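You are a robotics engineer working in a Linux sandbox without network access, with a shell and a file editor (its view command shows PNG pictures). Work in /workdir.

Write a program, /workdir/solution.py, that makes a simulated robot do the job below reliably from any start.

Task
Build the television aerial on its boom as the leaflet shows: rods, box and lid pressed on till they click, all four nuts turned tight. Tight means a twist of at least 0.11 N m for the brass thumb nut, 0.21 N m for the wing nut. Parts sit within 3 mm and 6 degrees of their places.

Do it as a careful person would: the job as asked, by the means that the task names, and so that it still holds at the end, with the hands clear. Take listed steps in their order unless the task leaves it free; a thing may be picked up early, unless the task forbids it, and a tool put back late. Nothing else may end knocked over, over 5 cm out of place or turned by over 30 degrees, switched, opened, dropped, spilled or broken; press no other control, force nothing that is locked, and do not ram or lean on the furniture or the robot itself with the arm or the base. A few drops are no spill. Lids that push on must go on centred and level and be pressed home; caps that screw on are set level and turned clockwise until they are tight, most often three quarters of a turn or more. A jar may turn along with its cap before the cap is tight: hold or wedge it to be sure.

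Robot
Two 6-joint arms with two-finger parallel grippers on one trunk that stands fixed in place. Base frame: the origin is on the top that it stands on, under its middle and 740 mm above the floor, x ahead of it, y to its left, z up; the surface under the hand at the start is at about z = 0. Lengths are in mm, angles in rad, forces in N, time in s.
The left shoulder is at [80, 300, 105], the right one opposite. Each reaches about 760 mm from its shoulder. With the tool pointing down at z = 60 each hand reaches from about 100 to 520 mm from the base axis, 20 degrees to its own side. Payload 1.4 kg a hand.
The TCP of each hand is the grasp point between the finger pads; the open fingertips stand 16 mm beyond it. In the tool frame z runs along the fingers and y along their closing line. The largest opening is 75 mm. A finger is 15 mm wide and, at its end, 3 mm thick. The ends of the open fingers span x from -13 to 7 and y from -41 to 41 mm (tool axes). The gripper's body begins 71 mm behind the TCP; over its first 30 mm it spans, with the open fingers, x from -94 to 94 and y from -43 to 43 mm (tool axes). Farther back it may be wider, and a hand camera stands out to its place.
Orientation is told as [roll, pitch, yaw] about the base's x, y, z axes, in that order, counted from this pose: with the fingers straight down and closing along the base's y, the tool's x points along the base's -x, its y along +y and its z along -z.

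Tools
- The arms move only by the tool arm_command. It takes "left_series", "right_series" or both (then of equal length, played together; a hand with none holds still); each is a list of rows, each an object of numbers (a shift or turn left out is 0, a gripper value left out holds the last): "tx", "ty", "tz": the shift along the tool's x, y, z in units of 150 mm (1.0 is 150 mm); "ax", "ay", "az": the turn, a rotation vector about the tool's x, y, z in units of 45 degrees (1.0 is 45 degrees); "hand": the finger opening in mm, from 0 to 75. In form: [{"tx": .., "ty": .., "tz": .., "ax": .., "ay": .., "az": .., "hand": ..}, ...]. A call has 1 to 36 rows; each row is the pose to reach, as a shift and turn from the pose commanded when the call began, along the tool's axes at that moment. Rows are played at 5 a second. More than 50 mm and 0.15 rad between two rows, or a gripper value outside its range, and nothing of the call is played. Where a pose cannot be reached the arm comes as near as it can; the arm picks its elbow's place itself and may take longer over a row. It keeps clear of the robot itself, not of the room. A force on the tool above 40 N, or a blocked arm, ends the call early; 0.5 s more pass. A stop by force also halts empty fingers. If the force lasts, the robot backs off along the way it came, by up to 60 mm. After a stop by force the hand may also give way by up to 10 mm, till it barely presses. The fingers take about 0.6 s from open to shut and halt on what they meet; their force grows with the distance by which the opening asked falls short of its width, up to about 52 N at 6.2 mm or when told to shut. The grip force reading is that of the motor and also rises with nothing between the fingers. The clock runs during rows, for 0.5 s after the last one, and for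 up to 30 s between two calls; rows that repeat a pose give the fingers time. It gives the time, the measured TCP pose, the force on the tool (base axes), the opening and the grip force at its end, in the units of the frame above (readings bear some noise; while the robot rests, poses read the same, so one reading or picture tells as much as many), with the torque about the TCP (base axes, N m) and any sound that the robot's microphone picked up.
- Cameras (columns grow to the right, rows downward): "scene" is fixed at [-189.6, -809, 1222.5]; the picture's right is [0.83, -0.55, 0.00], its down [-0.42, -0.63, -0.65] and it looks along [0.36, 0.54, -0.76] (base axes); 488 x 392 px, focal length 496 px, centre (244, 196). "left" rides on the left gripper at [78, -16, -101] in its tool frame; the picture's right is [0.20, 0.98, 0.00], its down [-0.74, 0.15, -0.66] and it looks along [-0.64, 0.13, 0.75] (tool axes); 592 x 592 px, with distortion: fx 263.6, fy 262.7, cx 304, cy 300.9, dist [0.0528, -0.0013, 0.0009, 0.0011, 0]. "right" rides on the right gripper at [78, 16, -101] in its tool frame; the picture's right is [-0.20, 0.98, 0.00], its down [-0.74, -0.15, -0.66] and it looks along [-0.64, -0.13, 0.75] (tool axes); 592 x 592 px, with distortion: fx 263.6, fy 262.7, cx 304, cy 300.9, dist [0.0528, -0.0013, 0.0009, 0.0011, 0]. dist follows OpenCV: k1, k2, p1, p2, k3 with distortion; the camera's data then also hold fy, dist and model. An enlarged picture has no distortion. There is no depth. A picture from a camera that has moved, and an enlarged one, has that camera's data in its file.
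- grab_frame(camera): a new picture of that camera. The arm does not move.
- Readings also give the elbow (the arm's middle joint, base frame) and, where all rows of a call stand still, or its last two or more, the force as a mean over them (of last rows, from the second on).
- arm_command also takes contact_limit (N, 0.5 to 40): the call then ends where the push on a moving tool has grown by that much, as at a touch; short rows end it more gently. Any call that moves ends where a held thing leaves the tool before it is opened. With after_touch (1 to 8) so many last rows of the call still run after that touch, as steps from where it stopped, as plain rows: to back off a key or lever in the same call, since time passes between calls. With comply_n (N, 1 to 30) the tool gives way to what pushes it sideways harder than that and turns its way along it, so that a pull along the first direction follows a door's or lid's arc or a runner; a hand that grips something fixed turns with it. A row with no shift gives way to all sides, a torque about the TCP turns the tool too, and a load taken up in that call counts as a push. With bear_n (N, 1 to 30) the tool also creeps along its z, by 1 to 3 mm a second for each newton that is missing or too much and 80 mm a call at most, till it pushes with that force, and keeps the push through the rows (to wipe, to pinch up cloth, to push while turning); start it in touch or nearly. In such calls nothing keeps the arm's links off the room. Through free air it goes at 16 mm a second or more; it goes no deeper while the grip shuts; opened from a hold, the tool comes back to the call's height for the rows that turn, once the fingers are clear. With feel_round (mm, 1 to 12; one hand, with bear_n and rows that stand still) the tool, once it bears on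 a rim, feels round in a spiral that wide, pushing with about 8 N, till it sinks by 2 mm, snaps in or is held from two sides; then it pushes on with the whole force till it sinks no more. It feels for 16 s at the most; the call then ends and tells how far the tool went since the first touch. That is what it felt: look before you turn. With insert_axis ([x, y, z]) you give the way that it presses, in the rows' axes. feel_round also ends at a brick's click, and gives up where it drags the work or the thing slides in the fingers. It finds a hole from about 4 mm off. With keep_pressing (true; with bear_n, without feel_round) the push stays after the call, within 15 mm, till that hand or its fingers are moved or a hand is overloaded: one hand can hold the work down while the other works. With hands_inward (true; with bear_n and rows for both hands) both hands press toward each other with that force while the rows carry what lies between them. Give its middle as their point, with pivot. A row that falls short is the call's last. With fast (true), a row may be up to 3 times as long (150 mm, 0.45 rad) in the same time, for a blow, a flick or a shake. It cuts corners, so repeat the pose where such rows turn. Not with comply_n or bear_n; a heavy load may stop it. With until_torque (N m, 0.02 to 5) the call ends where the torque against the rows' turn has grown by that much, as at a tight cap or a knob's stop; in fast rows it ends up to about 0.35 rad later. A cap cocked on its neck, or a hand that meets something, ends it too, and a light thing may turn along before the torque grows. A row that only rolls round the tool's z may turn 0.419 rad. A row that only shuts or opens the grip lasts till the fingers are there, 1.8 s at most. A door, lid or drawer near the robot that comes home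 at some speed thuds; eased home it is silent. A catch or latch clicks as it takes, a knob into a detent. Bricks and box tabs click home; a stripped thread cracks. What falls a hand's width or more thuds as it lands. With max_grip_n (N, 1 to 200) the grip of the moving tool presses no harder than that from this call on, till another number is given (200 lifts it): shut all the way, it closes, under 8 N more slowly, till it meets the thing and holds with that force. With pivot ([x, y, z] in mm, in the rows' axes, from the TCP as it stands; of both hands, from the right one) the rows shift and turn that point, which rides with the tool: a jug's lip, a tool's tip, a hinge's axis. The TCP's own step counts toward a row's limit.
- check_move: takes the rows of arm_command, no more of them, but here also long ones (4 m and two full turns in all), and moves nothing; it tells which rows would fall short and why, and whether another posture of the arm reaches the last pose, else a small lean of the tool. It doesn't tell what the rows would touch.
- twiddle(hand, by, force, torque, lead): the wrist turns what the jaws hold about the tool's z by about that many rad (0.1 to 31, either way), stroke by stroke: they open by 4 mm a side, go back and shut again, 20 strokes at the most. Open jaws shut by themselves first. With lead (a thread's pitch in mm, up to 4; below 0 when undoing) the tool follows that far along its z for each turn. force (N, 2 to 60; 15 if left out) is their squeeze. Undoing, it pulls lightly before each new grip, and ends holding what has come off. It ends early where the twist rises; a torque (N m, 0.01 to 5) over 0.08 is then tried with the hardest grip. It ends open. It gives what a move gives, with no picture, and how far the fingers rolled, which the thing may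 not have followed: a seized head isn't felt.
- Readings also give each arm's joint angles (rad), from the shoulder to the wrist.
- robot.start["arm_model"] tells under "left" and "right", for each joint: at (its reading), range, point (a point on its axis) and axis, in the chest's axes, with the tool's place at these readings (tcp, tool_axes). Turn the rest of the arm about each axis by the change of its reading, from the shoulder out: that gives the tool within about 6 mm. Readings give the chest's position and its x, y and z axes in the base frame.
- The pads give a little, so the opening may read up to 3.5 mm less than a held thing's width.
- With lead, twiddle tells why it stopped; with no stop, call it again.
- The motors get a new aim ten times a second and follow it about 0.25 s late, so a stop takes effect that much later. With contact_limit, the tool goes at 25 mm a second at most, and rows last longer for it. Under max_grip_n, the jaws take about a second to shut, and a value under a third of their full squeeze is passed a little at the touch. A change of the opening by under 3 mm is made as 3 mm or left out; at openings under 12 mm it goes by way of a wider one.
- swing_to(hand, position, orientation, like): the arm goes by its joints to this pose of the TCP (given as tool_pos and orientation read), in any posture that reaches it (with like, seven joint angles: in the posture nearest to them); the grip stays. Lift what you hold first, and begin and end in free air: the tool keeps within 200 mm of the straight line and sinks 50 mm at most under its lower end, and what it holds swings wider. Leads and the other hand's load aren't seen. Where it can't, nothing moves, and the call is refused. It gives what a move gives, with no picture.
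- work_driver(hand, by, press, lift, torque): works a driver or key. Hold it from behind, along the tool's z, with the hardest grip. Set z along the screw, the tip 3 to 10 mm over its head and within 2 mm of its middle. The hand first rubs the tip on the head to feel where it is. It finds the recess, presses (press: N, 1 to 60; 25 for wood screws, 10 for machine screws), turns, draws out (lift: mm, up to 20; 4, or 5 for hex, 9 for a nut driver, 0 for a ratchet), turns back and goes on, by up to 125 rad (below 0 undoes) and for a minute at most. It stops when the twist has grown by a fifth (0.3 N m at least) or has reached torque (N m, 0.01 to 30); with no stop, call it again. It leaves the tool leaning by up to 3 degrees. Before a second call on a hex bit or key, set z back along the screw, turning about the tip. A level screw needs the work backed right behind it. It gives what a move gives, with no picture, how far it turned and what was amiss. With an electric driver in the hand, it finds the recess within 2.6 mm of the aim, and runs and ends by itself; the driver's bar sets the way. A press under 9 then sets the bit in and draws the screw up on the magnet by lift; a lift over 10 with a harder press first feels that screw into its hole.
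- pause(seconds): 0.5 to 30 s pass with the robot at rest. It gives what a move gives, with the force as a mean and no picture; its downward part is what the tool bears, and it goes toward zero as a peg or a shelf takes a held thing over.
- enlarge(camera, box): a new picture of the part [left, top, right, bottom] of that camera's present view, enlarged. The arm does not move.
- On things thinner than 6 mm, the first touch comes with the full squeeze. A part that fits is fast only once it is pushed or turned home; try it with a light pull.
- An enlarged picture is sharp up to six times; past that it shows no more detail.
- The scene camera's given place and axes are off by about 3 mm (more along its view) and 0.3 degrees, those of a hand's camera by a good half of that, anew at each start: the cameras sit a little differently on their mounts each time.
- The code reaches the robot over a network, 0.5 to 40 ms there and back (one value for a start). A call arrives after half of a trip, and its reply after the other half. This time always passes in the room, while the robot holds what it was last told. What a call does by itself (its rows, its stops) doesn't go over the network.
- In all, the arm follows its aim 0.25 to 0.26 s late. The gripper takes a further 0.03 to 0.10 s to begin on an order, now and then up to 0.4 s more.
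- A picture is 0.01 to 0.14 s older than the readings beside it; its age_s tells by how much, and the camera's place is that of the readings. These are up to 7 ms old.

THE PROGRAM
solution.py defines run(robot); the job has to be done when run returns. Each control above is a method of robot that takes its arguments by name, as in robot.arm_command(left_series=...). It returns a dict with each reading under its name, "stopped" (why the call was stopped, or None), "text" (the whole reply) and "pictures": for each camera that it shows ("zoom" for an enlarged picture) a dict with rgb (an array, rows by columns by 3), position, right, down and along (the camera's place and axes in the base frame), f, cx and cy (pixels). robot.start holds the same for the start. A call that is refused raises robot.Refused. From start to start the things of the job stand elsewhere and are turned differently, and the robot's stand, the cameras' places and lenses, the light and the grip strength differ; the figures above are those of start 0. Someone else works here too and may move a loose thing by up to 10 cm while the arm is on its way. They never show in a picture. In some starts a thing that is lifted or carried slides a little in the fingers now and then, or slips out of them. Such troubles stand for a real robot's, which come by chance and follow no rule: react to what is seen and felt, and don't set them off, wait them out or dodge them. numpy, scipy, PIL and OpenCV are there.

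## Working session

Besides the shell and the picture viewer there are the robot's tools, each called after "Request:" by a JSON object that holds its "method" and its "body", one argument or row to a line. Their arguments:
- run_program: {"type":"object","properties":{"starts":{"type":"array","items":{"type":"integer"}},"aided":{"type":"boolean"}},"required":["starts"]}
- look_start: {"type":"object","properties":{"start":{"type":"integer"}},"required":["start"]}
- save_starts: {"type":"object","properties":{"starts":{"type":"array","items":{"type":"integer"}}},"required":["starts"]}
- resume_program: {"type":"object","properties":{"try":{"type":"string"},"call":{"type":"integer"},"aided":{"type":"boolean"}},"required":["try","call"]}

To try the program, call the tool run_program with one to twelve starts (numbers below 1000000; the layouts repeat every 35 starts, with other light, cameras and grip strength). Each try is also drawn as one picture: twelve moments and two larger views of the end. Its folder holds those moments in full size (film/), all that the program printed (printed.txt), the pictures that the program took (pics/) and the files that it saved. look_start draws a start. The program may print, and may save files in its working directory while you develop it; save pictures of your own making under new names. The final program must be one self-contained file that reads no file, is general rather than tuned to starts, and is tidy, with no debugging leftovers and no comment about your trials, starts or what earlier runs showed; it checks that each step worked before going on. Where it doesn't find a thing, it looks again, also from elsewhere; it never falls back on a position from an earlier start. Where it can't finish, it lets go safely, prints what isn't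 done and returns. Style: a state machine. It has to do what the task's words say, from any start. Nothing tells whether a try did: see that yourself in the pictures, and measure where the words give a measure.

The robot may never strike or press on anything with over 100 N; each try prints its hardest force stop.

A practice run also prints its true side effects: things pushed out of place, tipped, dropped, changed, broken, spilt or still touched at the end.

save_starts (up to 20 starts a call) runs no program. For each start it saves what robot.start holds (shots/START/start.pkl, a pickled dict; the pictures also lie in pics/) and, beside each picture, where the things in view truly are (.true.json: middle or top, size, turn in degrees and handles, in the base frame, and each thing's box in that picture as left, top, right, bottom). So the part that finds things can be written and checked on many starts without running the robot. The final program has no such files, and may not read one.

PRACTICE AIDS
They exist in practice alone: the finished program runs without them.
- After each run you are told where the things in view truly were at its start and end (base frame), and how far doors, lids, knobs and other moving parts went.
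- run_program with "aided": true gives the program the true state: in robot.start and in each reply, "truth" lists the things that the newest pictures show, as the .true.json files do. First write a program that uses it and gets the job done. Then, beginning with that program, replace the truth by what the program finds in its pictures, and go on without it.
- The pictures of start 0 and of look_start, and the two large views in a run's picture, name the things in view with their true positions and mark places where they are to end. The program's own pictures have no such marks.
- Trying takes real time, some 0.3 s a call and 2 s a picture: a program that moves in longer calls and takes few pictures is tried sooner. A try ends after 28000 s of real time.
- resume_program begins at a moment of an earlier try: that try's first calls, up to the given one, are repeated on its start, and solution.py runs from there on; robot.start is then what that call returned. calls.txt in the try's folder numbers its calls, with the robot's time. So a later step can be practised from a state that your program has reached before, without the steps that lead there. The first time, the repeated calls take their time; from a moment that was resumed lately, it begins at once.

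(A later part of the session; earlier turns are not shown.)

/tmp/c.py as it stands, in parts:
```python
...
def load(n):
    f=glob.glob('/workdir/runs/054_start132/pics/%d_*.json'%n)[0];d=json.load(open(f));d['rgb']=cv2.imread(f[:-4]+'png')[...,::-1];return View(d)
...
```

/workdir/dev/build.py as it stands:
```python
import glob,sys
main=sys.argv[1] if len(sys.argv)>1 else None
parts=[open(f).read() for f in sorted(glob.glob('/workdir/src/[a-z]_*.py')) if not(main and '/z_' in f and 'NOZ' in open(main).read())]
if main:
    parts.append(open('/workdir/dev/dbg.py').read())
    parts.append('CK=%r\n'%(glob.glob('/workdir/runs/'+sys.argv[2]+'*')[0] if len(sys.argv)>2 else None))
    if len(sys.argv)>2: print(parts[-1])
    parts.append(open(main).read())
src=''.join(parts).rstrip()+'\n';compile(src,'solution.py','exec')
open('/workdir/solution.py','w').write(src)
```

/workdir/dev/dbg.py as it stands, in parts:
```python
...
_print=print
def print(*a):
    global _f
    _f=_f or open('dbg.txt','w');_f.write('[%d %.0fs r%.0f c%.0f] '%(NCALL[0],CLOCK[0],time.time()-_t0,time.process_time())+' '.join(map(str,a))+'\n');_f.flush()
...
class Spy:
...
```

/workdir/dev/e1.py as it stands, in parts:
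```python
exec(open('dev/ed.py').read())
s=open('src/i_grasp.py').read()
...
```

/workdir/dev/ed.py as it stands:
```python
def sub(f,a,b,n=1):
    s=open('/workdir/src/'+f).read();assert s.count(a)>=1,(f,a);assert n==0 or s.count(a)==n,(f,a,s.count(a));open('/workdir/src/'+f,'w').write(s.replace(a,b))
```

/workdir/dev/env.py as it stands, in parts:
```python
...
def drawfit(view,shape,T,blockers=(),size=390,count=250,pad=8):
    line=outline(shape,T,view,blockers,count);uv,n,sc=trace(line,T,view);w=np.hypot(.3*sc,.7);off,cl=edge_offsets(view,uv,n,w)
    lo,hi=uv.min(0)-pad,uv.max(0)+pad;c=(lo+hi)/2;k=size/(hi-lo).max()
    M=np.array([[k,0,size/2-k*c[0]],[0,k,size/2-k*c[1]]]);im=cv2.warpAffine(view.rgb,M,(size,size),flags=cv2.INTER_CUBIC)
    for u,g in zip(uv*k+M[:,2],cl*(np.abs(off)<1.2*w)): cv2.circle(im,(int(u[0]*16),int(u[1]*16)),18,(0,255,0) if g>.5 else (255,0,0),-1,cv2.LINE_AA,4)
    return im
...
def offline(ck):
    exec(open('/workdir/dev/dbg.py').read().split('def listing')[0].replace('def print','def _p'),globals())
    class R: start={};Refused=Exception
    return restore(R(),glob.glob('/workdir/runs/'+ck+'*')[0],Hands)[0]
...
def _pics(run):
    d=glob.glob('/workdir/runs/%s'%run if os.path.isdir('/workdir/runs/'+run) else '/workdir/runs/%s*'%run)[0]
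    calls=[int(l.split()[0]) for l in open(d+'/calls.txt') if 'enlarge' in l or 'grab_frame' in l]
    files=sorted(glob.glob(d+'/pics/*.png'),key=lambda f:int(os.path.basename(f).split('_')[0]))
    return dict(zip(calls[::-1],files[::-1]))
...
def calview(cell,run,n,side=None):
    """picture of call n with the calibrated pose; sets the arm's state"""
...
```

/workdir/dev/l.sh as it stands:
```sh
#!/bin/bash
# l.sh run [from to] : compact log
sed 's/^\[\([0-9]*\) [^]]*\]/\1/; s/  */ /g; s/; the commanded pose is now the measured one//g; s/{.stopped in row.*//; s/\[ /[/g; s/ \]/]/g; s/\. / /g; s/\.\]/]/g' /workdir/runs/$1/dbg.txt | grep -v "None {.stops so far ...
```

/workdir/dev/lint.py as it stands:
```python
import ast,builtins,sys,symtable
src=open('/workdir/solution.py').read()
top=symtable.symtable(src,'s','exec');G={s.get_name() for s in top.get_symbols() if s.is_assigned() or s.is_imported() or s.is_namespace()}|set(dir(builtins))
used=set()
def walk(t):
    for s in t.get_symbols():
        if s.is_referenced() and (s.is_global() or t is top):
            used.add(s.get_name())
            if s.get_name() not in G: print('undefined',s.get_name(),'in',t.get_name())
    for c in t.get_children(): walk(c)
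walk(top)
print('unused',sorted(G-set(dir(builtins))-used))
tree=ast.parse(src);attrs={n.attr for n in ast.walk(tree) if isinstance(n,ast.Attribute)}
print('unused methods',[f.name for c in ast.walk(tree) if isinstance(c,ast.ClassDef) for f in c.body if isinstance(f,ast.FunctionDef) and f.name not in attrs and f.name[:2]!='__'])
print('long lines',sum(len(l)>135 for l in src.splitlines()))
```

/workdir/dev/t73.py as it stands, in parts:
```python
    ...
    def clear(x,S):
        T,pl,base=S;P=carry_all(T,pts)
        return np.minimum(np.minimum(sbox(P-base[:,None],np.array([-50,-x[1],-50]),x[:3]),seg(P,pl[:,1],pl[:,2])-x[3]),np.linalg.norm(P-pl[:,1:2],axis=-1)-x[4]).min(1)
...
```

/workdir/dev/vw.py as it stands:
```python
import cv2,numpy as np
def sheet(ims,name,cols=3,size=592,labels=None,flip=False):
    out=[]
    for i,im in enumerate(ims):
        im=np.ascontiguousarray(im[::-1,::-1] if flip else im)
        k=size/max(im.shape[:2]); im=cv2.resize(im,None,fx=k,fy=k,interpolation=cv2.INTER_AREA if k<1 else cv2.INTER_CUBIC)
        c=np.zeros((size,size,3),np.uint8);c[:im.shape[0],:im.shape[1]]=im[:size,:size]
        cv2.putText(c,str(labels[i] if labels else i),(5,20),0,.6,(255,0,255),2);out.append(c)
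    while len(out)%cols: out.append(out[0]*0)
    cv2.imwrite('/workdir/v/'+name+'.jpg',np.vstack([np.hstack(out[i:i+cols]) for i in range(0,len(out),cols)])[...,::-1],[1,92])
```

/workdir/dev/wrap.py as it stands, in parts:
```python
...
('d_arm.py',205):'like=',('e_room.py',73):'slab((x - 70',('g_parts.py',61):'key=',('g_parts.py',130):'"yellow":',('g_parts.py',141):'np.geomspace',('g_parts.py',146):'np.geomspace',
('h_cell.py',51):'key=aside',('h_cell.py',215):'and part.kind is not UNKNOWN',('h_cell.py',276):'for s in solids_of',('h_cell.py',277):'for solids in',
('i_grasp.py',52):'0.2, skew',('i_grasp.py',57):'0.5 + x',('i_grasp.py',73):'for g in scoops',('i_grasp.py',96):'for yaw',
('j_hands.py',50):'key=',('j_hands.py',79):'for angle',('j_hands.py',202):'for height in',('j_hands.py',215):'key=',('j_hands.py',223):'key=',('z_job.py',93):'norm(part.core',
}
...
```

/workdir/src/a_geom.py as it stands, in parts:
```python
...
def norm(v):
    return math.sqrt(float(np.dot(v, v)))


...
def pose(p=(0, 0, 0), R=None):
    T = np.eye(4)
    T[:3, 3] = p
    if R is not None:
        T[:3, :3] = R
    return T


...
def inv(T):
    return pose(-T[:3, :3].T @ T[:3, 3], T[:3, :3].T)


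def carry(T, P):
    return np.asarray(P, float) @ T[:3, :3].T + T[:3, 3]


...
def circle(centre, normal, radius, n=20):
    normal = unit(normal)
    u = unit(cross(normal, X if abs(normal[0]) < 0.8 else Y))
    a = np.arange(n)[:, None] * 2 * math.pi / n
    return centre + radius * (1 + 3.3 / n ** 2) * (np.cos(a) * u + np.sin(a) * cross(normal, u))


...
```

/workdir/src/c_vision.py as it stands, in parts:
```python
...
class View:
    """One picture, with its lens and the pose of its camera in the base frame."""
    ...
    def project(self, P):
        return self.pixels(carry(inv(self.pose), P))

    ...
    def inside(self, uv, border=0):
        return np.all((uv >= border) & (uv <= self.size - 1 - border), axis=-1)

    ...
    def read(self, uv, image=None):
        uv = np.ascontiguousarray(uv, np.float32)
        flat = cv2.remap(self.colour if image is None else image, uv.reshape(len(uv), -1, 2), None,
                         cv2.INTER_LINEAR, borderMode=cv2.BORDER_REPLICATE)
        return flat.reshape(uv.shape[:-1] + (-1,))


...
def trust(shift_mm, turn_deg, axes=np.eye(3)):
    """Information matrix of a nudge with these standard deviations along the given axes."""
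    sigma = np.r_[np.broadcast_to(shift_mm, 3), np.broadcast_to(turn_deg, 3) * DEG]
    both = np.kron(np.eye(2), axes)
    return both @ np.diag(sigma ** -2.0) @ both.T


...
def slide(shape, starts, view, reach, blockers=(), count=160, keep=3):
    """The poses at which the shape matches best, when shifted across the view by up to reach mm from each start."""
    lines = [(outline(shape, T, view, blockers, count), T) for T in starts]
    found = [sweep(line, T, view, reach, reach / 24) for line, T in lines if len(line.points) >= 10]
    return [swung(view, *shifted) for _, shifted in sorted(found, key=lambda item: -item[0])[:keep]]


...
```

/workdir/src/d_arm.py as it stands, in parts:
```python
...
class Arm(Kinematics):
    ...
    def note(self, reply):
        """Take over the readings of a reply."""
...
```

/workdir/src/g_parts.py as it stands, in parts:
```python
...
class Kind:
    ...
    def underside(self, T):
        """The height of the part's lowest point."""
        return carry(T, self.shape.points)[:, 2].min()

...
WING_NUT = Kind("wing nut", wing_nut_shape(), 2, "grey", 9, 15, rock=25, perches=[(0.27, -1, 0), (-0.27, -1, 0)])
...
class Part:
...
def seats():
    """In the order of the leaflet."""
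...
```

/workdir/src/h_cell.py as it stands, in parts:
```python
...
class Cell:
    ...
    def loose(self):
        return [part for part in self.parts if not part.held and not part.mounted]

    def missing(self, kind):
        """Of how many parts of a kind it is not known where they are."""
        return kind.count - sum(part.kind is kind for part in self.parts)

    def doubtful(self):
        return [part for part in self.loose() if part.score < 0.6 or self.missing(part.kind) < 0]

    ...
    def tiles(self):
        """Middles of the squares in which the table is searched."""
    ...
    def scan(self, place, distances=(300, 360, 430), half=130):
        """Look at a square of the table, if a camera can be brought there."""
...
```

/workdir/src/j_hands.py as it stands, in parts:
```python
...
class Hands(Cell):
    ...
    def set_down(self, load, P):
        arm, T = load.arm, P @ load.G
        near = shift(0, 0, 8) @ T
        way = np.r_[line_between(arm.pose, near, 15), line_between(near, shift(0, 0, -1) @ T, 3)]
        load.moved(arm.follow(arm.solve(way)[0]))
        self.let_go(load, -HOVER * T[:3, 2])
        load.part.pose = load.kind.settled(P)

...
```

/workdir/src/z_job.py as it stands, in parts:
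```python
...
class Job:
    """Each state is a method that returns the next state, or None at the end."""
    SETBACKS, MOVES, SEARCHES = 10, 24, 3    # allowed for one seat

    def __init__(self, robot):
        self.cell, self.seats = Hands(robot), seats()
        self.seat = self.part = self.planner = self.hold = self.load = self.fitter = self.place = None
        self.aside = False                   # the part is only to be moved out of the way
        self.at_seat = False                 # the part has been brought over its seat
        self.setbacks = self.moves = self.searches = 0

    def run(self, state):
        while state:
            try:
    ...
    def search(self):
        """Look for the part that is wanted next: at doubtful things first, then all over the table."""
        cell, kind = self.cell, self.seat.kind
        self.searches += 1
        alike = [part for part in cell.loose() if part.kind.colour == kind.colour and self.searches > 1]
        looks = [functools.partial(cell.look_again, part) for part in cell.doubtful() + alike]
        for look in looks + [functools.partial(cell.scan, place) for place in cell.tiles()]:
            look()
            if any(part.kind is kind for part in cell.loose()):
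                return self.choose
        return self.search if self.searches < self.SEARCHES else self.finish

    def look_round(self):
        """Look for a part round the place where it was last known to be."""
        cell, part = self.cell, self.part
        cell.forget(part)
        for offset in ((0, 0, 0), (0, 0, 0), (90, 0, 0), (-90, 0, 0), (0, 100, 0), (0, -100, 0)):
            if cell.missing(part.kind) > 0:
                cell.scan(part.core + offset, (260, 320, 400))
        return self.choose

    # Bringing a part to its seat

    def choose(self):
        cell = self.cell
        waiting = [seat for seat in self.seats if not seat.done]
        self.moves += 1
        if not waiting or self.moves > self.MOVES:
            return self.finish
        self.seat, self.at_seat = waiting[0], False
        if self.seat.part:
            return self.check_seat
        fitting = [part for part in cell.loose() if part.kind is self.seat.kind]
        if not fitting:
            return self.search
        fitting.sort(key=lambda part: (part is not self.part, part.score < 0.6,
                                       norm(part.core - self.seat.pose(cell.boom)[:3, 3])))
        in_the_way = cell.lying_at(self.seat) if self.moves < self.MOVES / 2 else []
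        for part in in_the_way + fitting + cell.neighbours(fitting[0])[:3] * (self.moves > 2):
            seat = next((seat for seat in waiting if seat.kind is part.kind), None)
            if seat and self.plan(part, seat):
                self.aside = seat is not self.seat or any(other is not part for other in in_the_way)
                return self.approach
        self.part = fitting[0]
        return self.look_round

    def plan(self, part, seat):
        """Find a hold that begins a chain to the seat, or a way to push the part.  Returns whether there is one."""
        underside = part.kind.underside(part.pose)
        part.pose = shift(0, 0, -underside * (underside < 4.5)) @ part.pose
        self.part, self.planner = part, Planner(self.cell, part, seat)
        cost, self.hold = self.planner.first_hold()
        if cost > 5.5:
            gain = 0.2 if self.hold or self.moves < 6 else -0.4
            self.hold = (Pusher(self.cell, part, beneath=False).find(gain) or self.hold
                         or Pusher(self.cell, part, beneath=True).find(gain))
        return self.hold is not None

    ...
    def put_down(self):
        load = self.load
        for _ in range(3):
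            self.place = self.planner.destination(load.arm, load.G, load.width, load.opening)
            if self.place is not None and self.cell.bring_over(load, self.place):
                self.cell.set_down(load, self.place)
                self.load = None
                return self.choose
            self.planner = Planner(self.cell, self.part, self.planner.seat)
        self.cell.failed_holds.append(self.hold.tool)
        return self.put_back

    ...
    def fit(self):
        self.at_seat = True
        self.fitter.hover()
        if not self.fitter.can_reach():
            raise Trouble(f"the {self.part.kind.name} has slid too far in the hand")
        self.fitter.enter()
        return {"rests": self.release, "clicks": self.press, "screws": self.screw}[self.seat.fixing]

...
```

View /workdir/v/a.jpg

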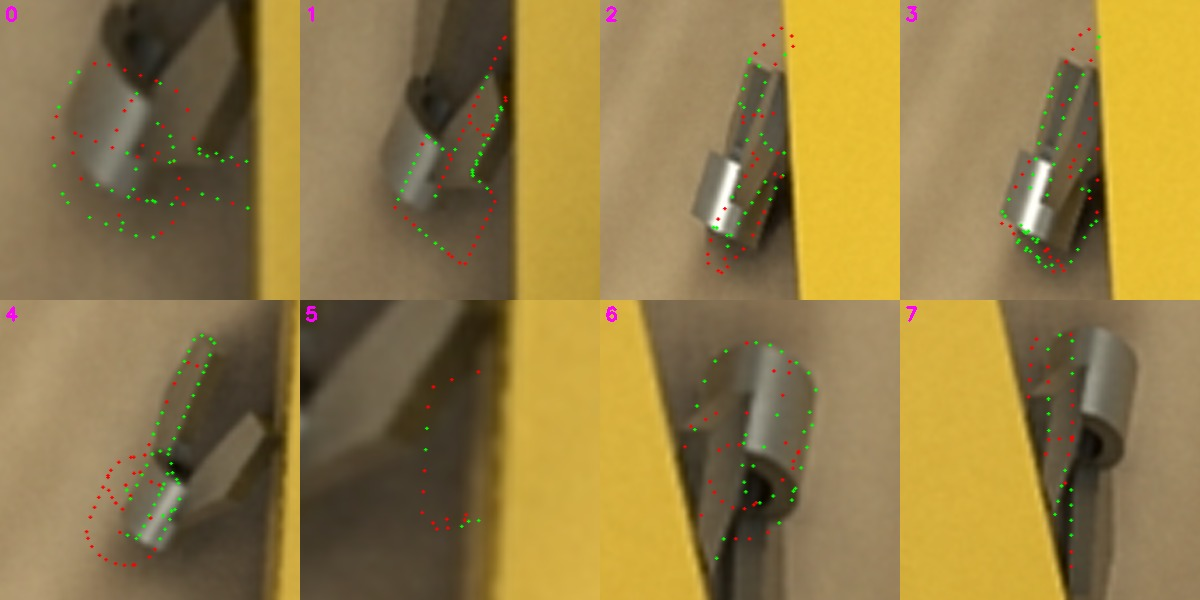

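```bash
cd /workdir; cat > /tmp/e.py <<'EOF'
exec(open('dev/ed.py').read())
sub('z_job.py','''    SETBACKS, MOVES, SEARCHES = 10, 24, 3    # allowed for one seat
''','''    SETBACKS, MOVES, SEARCHES = 10, 24, 9    # allowed for one seat
''')
sub('z_job.py','''        self.setbacks = self.moves = self.searches = 0

    def run(self, state):
''','''        self.lost = {}                       # for each kind, where a part has gone missing
        self.shifted = []                    # the parts that have been set aside for this seat
        self.uncovered = None                # where the last of them lay
        self.setbacks = self.moves = self.searches = 0

    def run(self, state):
''')
sub('z_job.py','''        """Look for the part that is wanted next: at doubtful things first, then all over the table."""
        cell, kind = self.cell, self.seat.kind
        self.searches += 1
        alike = [part for part in cell.loose() if part.kind.colour == kind.colour and self.searches > 1]
        looks = [functools.partial(cell.look_again, part) for part in cell.doubtful() + alike]
        for look in looks + [functools.partial(cell.scan, place) for place in cell.tiles()]:
            look()
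            if any(part.kind is kind for part in cell.loose()):
                return self.choose
        return self.search if self.searches < self.SEARCHES else self.finish
''','''        """Look for the part that is wanted next: where it is likeliest first, then all over the table."""
        cell, kind = self.cell, self.seat.kind
        self.searches += 1
        alike = [part for part in cell.loose() if part.kind.colour == kind.colour and self.searches in (2, 3)]
        looks = [] if self.uncovered is None else 3 * [functools.partial(cell.scan, self.uncovered, (260, 320, 400))]
        looks += [functools.partial(cell.look_again, part) for part in cell.doubtful() + alike]
        for look in looks + [functools.partial(cell.scan, place) for place in cell.tiles()]:
            look()
            if any(part.kind is kind for part in cell.loose()):
                return self.choose
        return self.search if self.searches < 2 else self.uncover if self.searches < self.SEARCHES else self.finish

    def uncover(self):
        """The wanted part may lie behind another or lean on it, so set aside the nearest to where it went missing."""
        cell = self.cell
        lost = self.lost.get(self.seat.kind, cell.boom[:3, 3])
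        for part in sorted(cell.loose(), key=lambda part: norm(part.core - lost)):
            seat = self.seat_for(part)
            if seat and part not in self.shifted:
                cell.failed_places = [pose(point) for point in circle(part.core, Z, 50, 6)]
                if self.plan(part, seat):
                    self.aside, self.uncovered = True, part.core
                    return self.approach
        return self.search if self.searches < 3 else self.finish
''')
sub('z_job.py','''                cell.scan(part.core + offset, (260, 320, 400))
        return self.choose
''','''                cell.scan(part.core + offset, (260, 320, 400))
        if cell.missing(part.kind) > 0:
            self.lost.setdefault(part.kind, part.core)
        return self.choose
''')
sub('z_job.py','''            seat = next((seat for seat in waiting if seat.kind is part.kind), None)
''','''            seat = self.seat_for(part)
''')
sub('z_job.py','''    def plan(self, part, seat):
''','''    def seat_for(self, part):
        return next((seat for seat in self.seats if seat.kind is part.kind and not seat.done), None)

    def plan(self, part, seat):
''')
sub('z_job.py','''                self.cell.set_down(load, self.place)
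                self.load = None
''','''                self.cell.set_down(load, self.place)
                self.shifted += [self.part] * self.aside
                self.load = None
''')
sub('z_job.py','''        self.setbacks = self.moves = self.searches = 0
        self.cell.failed_holds.clear()
''','''        self.setbacks = self.moves = self.searches = 0
        self.shifted, self.uncovered = [], None
        self.cell.failed_holds.clear()
''')
EOF
python /tmp/e.py; python dev/build.py; python dev/lint.py; sed -n 112,135p dev/dbg.py | cut -c1-260; python - <<'EOF'
import json,glob
for n in (359,367,371):
    print(n,json.load(open(glob.glob('/workdir/runs/054_start132/pics/%d_*.json'%n)[0])))
EOF
tail -3 runs/054_start132/calls.txt
```

```text
unused ['run']
unused methods []
long lines 0
    before=list(self.parts);_no(self,arm,view,without)
    new=[p for p in self.parts if p not in before];gone=[p for p in before if p not in self.parts]
    if new or gone:
        if self.surveyed: print('  notice',*['+%s%s %.2f'%(p.kind.name,p.core.round().astype(int),p.score) for p in new],*['-%s%s'%(p.kind.name,p.core.round().astype(int)) for p in gone])
        snap('notice',view,[(p.kind.shape,p.pose) for p in new+gone])
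Cell.notice=_notice
def _state(name):
    f=getattr(Job,name)
    def g(self):
        c=self.cell
        if name in('choose','fit','search','look_round','recover'):
            l=self.load;ix=lambda p:c.parts.index(p) if p in c.parts else None
            save(c,name+'_'+(self.part.kind.name if self.part else ''),state=name,seats=[(ix(s.part),s.fixed,s.done) for s in self.seats],seat=self.seats.index(self.seat) if self.seat else None,
                 part=ix(self.part),lost=self.part and (self.part.kind.name,self.part.pose),at_seat=self.at_seat,load=l and dict(G=l.G,grasp=GRASPS[l.kind].index(l.grasp),opening=l.opening,width=l.width,origin=l.origin))
        print('>',name,self.part.kind.name if self.part else '')
        r=f(self)
        if name=='survey': listing(c)
        if name=='set_up': print('boom',c.boom[:3,3],'leaflet',c.leaflet[:3,3])
        if name=='calibrate': print('boom',c.boom[:3,3])
        if name in('tick_off','put_down'): print('  true',tr(c,self.part))
        return r
    g.__name__=name;setattr(Job,name,g)
if 'Job' in globals():
    for _n in 'set_up calibrate survey search look_round choose approach push pick put_down put_back fit press release screw check_seat tick_off recover recover_load finish report'.split(): _state(_n)
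359 {'position': [422.5, 181.0, 63.5], 'right': [-0.4552, 0.8861, -0.0873], 'down': [0.0815, 0.139, 0.9869], 'along': [0.8866, 0.4422, -0.1355], 'f': 1575.0, 'cx': 299.0, 'cy': 471.3, 'age_s': 0.045}
367 {'position': [477.1, 385.2, 250.2], 'right': [-0.8632, -0.4989, -0.0776], 'down': [-0.4232, 0.6311, 0.6501], 'along': [-0.2753, 0.594, -0.756], 'f': 263.6, 'cx': 304.0, 'cy': 300.9, 'fy': 262.7, 'dist': [0.0528, -0.0013, 0.0009, 0.0011, 0], 'model': 'radial', 'age_s': 0.032}
371 {'position': [378.2, 510.0, 224.4], 'right': [-0.8583, -0.4596, -0.2284], 'down': [-0.4845, 0.8724, 0.0655], 'along': [0.1691, 0.1668, -0.9714], 'f': 366.0, 'cx': 247.6, 'cy': 396.7, 'age_s': 0.026}
809 1571.4 s enlarge
810 1572.4 s swing_to
811 1580.2 s arm_command
```

```bash
cd /workdir; sed -i 's/failed_places/shunned_places/g' src/*.py; cat > /tmp/e.py <<'EOF'
exec(open('dev/ed.py').read())
sub('h_cell.py','''        self.shunned_places = []               # where a part could not be set down
''','''        self.shunned_places = []              # where no part is to be set down
''')
sub('z_job.py','''                self.shifted += [self.part] * self.aside
''','''                if self.aside:
                    self.shifted.append(self.part)
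''')
EOF
python /tmp/e.py; sed -i "s/'set_up calibrate survey search look_round/'set_up calibrate survey search uncover look_round/; s/if name in('choose','fit','search',/if name in('choose','fit','search','uncover',/" dev/dbg.py
cat > dev/mu.py <<'EOF'
class Enough(BaseException): pass
def run(robot):
    robot=Spy(robot);now=robot.start;NCALL[0]=811
    robot.start=pickle.load(open('/workdir/shots/132/start.pkl','rb'))
    job=Job(robot);cell=job.cell
    for a in cell.arms: a.note(now);a.aim=a.motors.copy();a.hand=a.opening
    g=Job.survey
    def survey(self):
        if not cell.parts:
            for s in self.seats[:3]:
                s.part=Part(s.kind,s.pose(cell.boom),1,1,mounted=True);s.done=True;cell.parts.append(s.part)
            self.lost[WING_NUT]=np.array([420,480,60.])
        return g(self)
    Job.survey=survey
    f=Job.choose
    def choose(self):
        if sum(s.done for s in self.seats)>=4: raise Enough()
        return f(self)
    Job.choose=choose
    try: job.run(job.set_up)
    except Enough: pass
    except Exception:
        print(traceback.format_exc());raise
    _print('done',sum(s.done for s in job.seats),'of 19; cpu %.0f'%time.process_time())
EOF
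python dev/build.py; python dev/lint.py; python dev/build.py dev/mu.py; ls shots/132
```

```text
unused ['run']
unused methods []
long lines 0
pics
start.pkl
```

Request:
{"method": "resume_program", "body": {
  "try": "054_start132",
  "call": 811
}}

```text
start 132: the program ran to its end; ended at 3864 s after 1216 calls; force stops 0; side effects: none; picture: runs/056_start132/film.png
truly, at the start (base frame, mm): folded dipole middle [432.0, 565.0, 15.0], turned -74.0 degrees; matching board middle [179.0, 419.0, 7.0], turned -125.0 degrees; mast clamp block middle [550.0, 744.0, 11.0], turned -20.0 degrees; mast clamp strap middle [657.0, 571.0, 8.0], turned -20.0 degrees; short aerial rod middle [167.0, -164.0, 8.0], turned 121.0 degrees; short aerial rod middle [450.0, -260.0, 8.0], turned -113.0 degrees; short aerial rod middle [490.0, -46.0, 8.0], turned 8.0 degrees; short aerial rod middle [75.0, 92.0, 8.0], turned -178.0 degrees; short aerial rod middle [674.0, -84.0, 8.0], turned 71.0 degrees; short aerial rod middle [351.0, -130.0, 8.0], turned 68.0 degrees; short aerial rod middle [187.0, 205.0, 8.0], turned 49.0 degrees; short aerial rod middle [466.0, 114.0, 8.0], turned 2.0 degrees; long reflector rod middle [314.0, 752.0, 8.0], turned 131.0 degrees; junction box base middle [674.0, 492.0, 19.0], turned 68.0 degrees; brass thumb nut middle [279.0, 505.0, 9.0], turned 167.0 degrees; brass thumb nut middle [234.0, 10.0, 9.0], turned -103.0 degrees
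truly, at the end (base frame, mm): folded dipole middle [184.0, 620.0, 11.0], turned -119.0 degrees; mast clamp block middle [331.0, 457.0, 42.0], turned 90.0 degrees; mast clamp strap middle [331.0, 456.0, 61.0], turned 90.0 degrees; short aerial rod middle [167.0, -164.0, 8.0], turned 121.0 degrees; short aerial rod middle [450.0, -260.0, 8.0], turned -113.0 degrees; short aerial rod middle [490.0, -46.0, 8.0], turned 8.0 degrees; short aerial rod middle [75.0, 92.0, 8.0], turned -178.0 degrees; short aerial rod middle [674.0, -84.0, 8.0], turned 71.0 degrees; short aerial rod middle [351.0, -130.0, 8.0], turned 68.0 degrees; short aerial rod middle [187.0, 205.0, 8.0], turned 49.0 degrees; short aerial rod middle [466.0, 114.0, 8.0], turned 2.0 degrees; long reflector rod middle [314.0, 752.0, 8.0], turned 131.0 degrees; junction box base middle [603.0, 487.0, 19.0], turned 70.0 degrees; brass thumb nut middle [186.0, 509.0, 9.0], turned 149.0 degrees; brass thumb nut middle [234.0, 10.0, 9.0], turned -103.0 degrees; junction box lid middle [467.0, 269.0, 18.0], turned 179.0 degrees
done 3 of 19; cpu 231
```

```bash
cd /workdir; W=150 dev/l.sh 056_start132 | grep -E "^[0-9]+ (> (search|uncover|look_round|put_down|push|finish|report|recover)|[a-z_]+: |notice|chain|Not|true|push)" | head -90; ls runs/056_start132 | grep "^ck" | tr '\n' ' '
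```

```text
891 calibrate: the left camera does not find the boom
1063 > search 
1084 notice -dipole[427 578 9]
1099 notice +unknown thing[465 551 8] 0.00 +unknown thing[492 554 8] 0.00
1134 > search 
1137 notice +dipole[430 574 12] 0.61 -unknown thing[465 551 8] -unknown thing[492 554 8]
1140 notice +rod[191 203 10] 0.64 -rod[193 201 12]
1143 notice +rod[469 108 7] 0.55 -rod[468 109 8]
1146 notice +rod[76 87 12] 0.62 -rod[77 86 12]
1152 notice +rod[492 -54 7] 0.65 -rod[494 -52 9]
1159 notice +rod[449 -267 7] 0.70 -rod[449 -264 9]
1162 notice +rod[354 -133 9] 0.71 -rod[352 -132 9]
1165 notice +rod[167 -166 10] 0.73 -rod[168 -165 11]
1209 notice +rod[469 110 7] 0.56 -rod[469 108 7]
1228 notice +rod[469 108 8] 0.58 +rod[673 -87 7] 0.71 -rod[674 -84 6] -rod[469 110 7]
1243 > uncover 
1243 chain dipole [430 574 16] tilt 7 cost 0.33 left w 13.8 z [0.22 0.05 -0.98] M
1253 > put_down dipole
1260 true 
1260 > search dipole
1272 notice +rod[471 109 8] 0.74 -rod[469 108 8]
1275 notice +dipole[178 515 17] 0.70 -dipole[175 515 15]
1278 notice +rod[191 203 9] 0.74 -rod[191 203 10]
1281 notice +rod[75 87 13] 0.65 -rod[76 87 12]
1284 notice +rod[490 -54 8] 0.65 -rod[492 -54 7]
1287 notice +rod[450 -265 6] 0.69 -rod[449 -267 7]
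1290 notice +rod[353 -132 8] 0.73 -rod[353 -133 10]
1293 notice +rod[165 -168 11] 0.68 -rod[165 -168 12]
1296 notice +rod[671 -90 4] 0.75 -rod[673 -87 7]
1299 notice +unknown thing[246 674 8] 0.00 +unknown thing[279 701 8] 0.00 +unknown thing[297 716 8] 0.00
1314 notice +unknown thing[296 716 8] 0.00 +unknown thing[353 764 8] 0.00 +unknown thing[269 695 8] 0.00 -unknown thing[279 701 8] -unknown thing[297 
1317 notice -unknown thing[246 674 8] -unknown thing[296 716 8] -unknown thing[353 764 8] -unknown thing[269 695 8]
1373 > uncover dipole
1373 chain lid [473 391 18] tilt 2 cost 0.43 left w 43 z [-0.03 -0.01 -1] M
1376 notice +unknown thing[514 400 8] 0.00
1382 > put_down lid
1389 true 
1389 > search lid
1392 notice +unknown thing[507 396 8] 0.00 -unknown thing[514 400 8]
1395 notice +unknown thing[508 390 8] 0.00 -unknown thing[507 396 8]
1398 notice +unknown thing[502 398 8] 0.00 -unknown thing[508 390 8]
1416 notice -unknown thing[502 398 8]
1419 notice +thumb nut[284 498 9] 0.82 +unknown thing[504 400 8] 0.00 -thumb nut[281 500 9]
1437 notice +unknown thing[509 404 8] 0.00 -unknown thing[504 400 8]
1440 notice +unknown thing[501 390 8] 0.00 -unknown thing[509 404 8]
1474 > uncover lid
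1474 chain thumb nut [284 498 9] tilt 1 cost 0.00 left w 14 z [0.02 -0.02 -1] M
1487 > put_down thumb nut
1494 true 
1494 > search thumb nut
1500 notice +reflector[318 747 8] 0.61 +unknown thing[99 465 8] 0.00 -reflector[314 750 4]
1503 notice +unknown thing[262 552 8] 0.00 -unknown thing[99 465 8]
1506 notice +unknown thing[507 411 8] 0.00 -unknown thing[501 390 8]
1525 notice +unknown thing[499 398 8] 0.00 -unknown thing[507 411 8]
1528 notice +unknown thing[501 402 8] 0.00 -unknown thing[262 552 8] -unknown thing[499 398 8]
1543 notice +unknown thing[502 389 8] 0.00 -unknown thing[501 402 8]
1568 notice +unknown thing[631 -63 8] 0.00
1571 notice +unknown thing[715 -92 8] 0.00 +unknown thing[615 -58 8] 0.00 -unknown thing[631 -63 8]
1587 > uncover thumb nut
1587 chain dipole [177 515 16] tilt 13 cost 0.00 left w 13.8 z [-0.13 0.2 -0.97] M
1606 > put_down dipole
1610 notice +reflector[317 749 6] 0.63 -reflector[312 750 5]
1613 true 
1613 > search dipole
1616 notice +thumb nut[272 624 9] 0.83 -thumb nut[264 627 5]
1625 notice +unknown thing[504 403 8] 0.00 -unknown thing[502 389 8]
1631 notice -unknown thing[715 -92 8] -unknown thing[615 -58 8]
1667 notice +unknown thing[499 400 8] 0.00 -unknown thing[504 403 8]
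1673 notice -unknown thing[499 400 8]
1710 > uncover dipole
1710 chain thumb nut [266 627 9] tilt 1 cost 0.00 left w 14 z [0.01 0.03 -1] M
1720 > put_down thumb nut
1727 true 
1727 > search thumb nut
1757 notice +unknown thing[346 759 8] 0.00
1775 notice +unknown thing[509 403 8] 0.00
1781 notice +rod[470 106 8] 0.75 -rod[470 109 9]
1787 notice +rod[192 201 11] 0.69 -rod[184 203 9]
1819 > uncover thumb nut
1819 chain board [182 414 3] tilt 0 cost 0.00 left w 14.4 z [0 0 -1] M
1829 > put_down board
1836 true 
1836 > search board
1839 notice +unknown thing[159 233 8] 0.00 +unknown thing[189 615 8] 0.00
1848 notice -unknown thing[346 759 8]
1851 notice -unknown thing[509 403 8]
1854 notice -unknown thing[189 615 8]
1869 notice +unknown thing[504 409 8] 0.00
1881 notice -unknown thing[159 233 8]
1893 notice +unknown thing[502 396 8] 0.00 -unknown thing[504 409 8]
ck1063_choose_.pkl ck1063_search_.pkl ck1134_search_.pkl ck1243_uncover_.pkl ck1260_choose_dipole.pkl ck1260_search_dipole.pkl ck1373_uncover_dipole.pkl ck1389_choose_lid.pkl ck1389_search_lid.pkl ck1474_uncover_lid.pkl ck1494_choose_thumb_nut.pkl ck1494_search_thumb_nut.pkl ck1587_uncover_thumb_nut.pkl ck1613_choose_dipole.pkl ck1613_search_dipole.pkl ck1710_uncover_dipole.pkl ck1727_choose_thumb_nut.pkl ck1727_search_thumb_nut.pkl ck1819_uncover_thumb_nut.pkl ck1836_choose_board.pkl ck1836_search_board.pkl ck1928_uncover_board.pkl ck1937_look_round_box_base.pkl ck1940_choose_box_base.pkl ck1940_search_box_base.pkl 
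```

```bash
cd /workdir; cat > /tmp/c.py <<'EOF'
import sys,glob,json,cv2,numpy as np,os
sys.path.insert(0,'/workdir/dev')
exec(open('/workdir/dev/env.py').read())
ims=[];names=[]
P_=_pics('056_start132')
for n,f in sorted(P_.items()):
    d=json.load(open(f[:-3]+'json'));d['rgb']=cv2.imread(f)[...,::-1]
    v=View(d);P=np.array([497,410,8.])
    C=carry(inv(v.pose),P);uv=v.project(P)
    if C[2]>50 and v.inside(uv,10) and v.f[0]/C[2]>0.85:
        r=int(v.f[0]*70/C[2]);im=np.pad(v.rgb,((r,r),(r,r),(0,0)));u,w=uv.astype(int)
        if r>350: continue
        ims.append(cv2.resize(im[w:w+2*r,u:u+2*r],(200,200)));names.append('%d %.1f'%(n,v.f[0]/C[2]))
print(len(ims));k=max(1,round(len(ims)/32+.49));sheet(ims[::k],'a',8,190,names[::k])
EOF
python /tmp/c.py
```

```text
55
```

View /workdir/v/a.jpg

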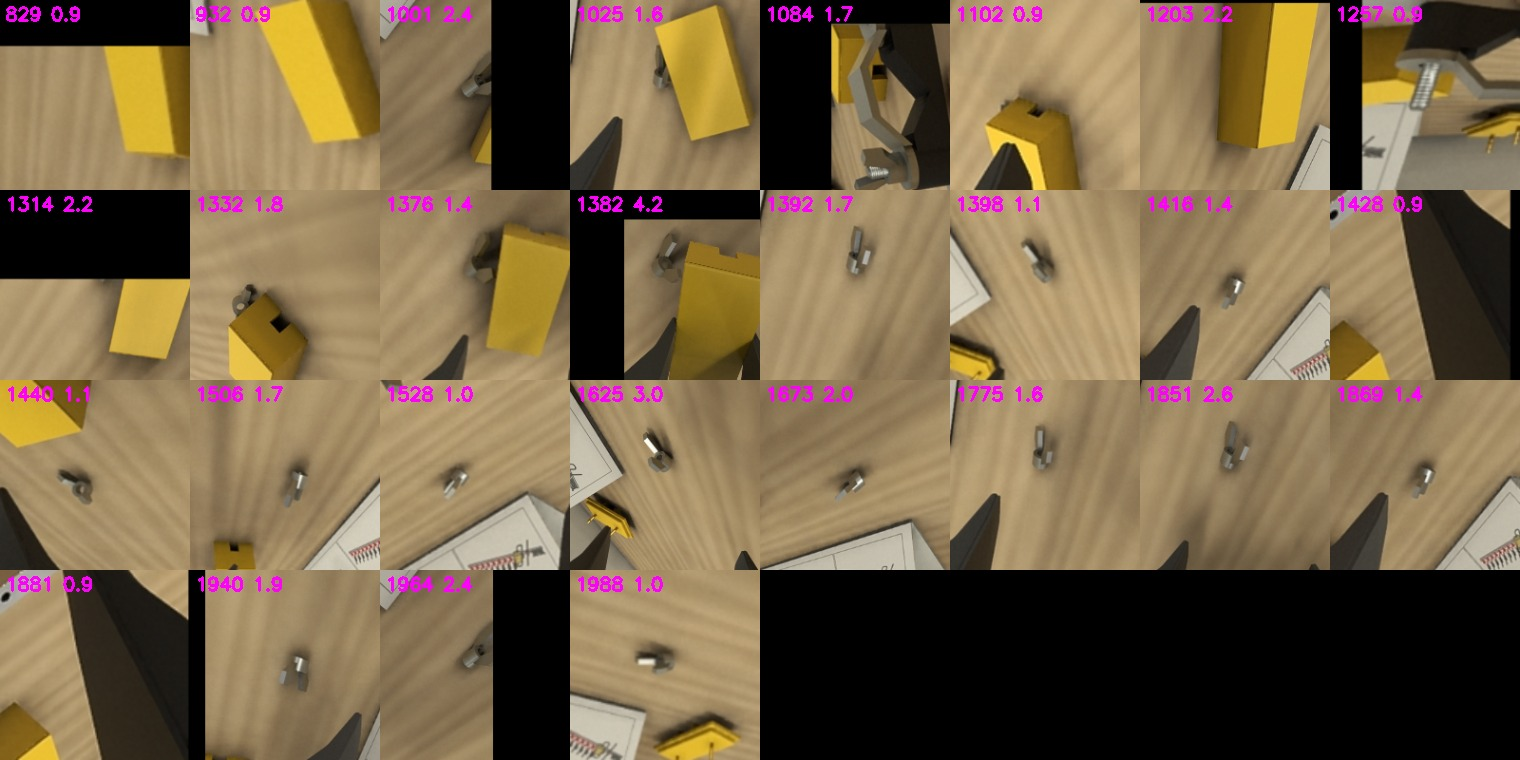

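```bash
cd /workdir; export OMP_NUM_THREADS=1 OPENBLAS_NUM_THREADS=1; cat > /tmp/c.py <<'EOF'
exec(open('/workdir/dev/env.py').read())
R='056_start132';cell=offline(R+'/ck1389_search')
ims=[];Rs=Rotation.random(700,random_state=1).as_matrix()
for n in (1392,1506,1625,1673,1775,1851,1940,1419):
    v,arm=calview(cell,R,n,'left')
    K=WING_NUT;starts=[pose((502,399,10),r)@pose(-K.core) for r in Rs]
    c=slide(K.shape,starts,v,22,count=70,keep=25)
    res=[fit(K.shape,T,[v],trust((8,8,3),20),(),np.geomspace(2.5,.3,10),count=150) for T in c]
    res.sort(key=lambda g:-g.score)
    for g in res[:2]: print(n,'%.2f'%g.score,g.seen,'core',carry(g.pose,K.core).round(0),'up',g.pose[2,:3].round(2),'under %.1f'%K.underside(g.pose))
    ims.append(drawfit(v,K.shape,res[0].pose,size=300,count=150,pad=14))
sheet(ims,'a',4,300)
EOF
python /tmp/c.py
```

```text
1392 0.58 116 core [509. 398.  14.] up [-0.99 -0.13 -0.05] under -1.5
1392 0.57 110 core [510. 397.  11.] up [ 0.74 -0.52  0.42] under 1.2
1506 0.63 116 core [511. 402.   7.] up [ 0.68 -0.58  0.44] under -2.1
1506 0.51 112 core [508. 404.   9.] up [ 0.76 -0.47  0.45] under -1.4
1625 0.87 110 core [512. 399.   6.] up [-0.68  0.58  0.45] under -3.8
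1625 0.58 98 core [508. 396.   4.] up [-0.6   0.78 -0.19] under -9.0
1673 0.64 112 core [510. 402.   7.] up [-0.74  0.59  0.31] under -4.2
1673 0.62 112 core [506. 404.   9.] up [ 0.78 -0.56  0.28] under -2.2
1775 0.77 111 core [511. 398.  10.] up [-0.69  0.56  0.46] under 0.1
1775 0.76 107 core [511. 398.  10.] up [ 0.69 -0.56  0.46] under 0.9
1851 0.63 111 core [513. 399.   5.] up [ 0.67 -0.56  0.49] under -5.0
1851 0.46 122 core [511. 400.  12.] up [-0.89 -0.41 -0.19] under -4.6
1940 0.74 114 core [511. 403.   9.] up [ 0.69 -0.58  0.43] under -0.6
1940 0.73 114 core [511. 403.  10.] up [ 0.7  -0.57  0.43] under 0.6
1419 0.47 108 core [500. 403.   3.] up [-0.5   0.83  0.23] under -4.7
1419 0.44 125 core [503. 399.  10.] up [-0.62  0.69  0.37] under 0.9
```

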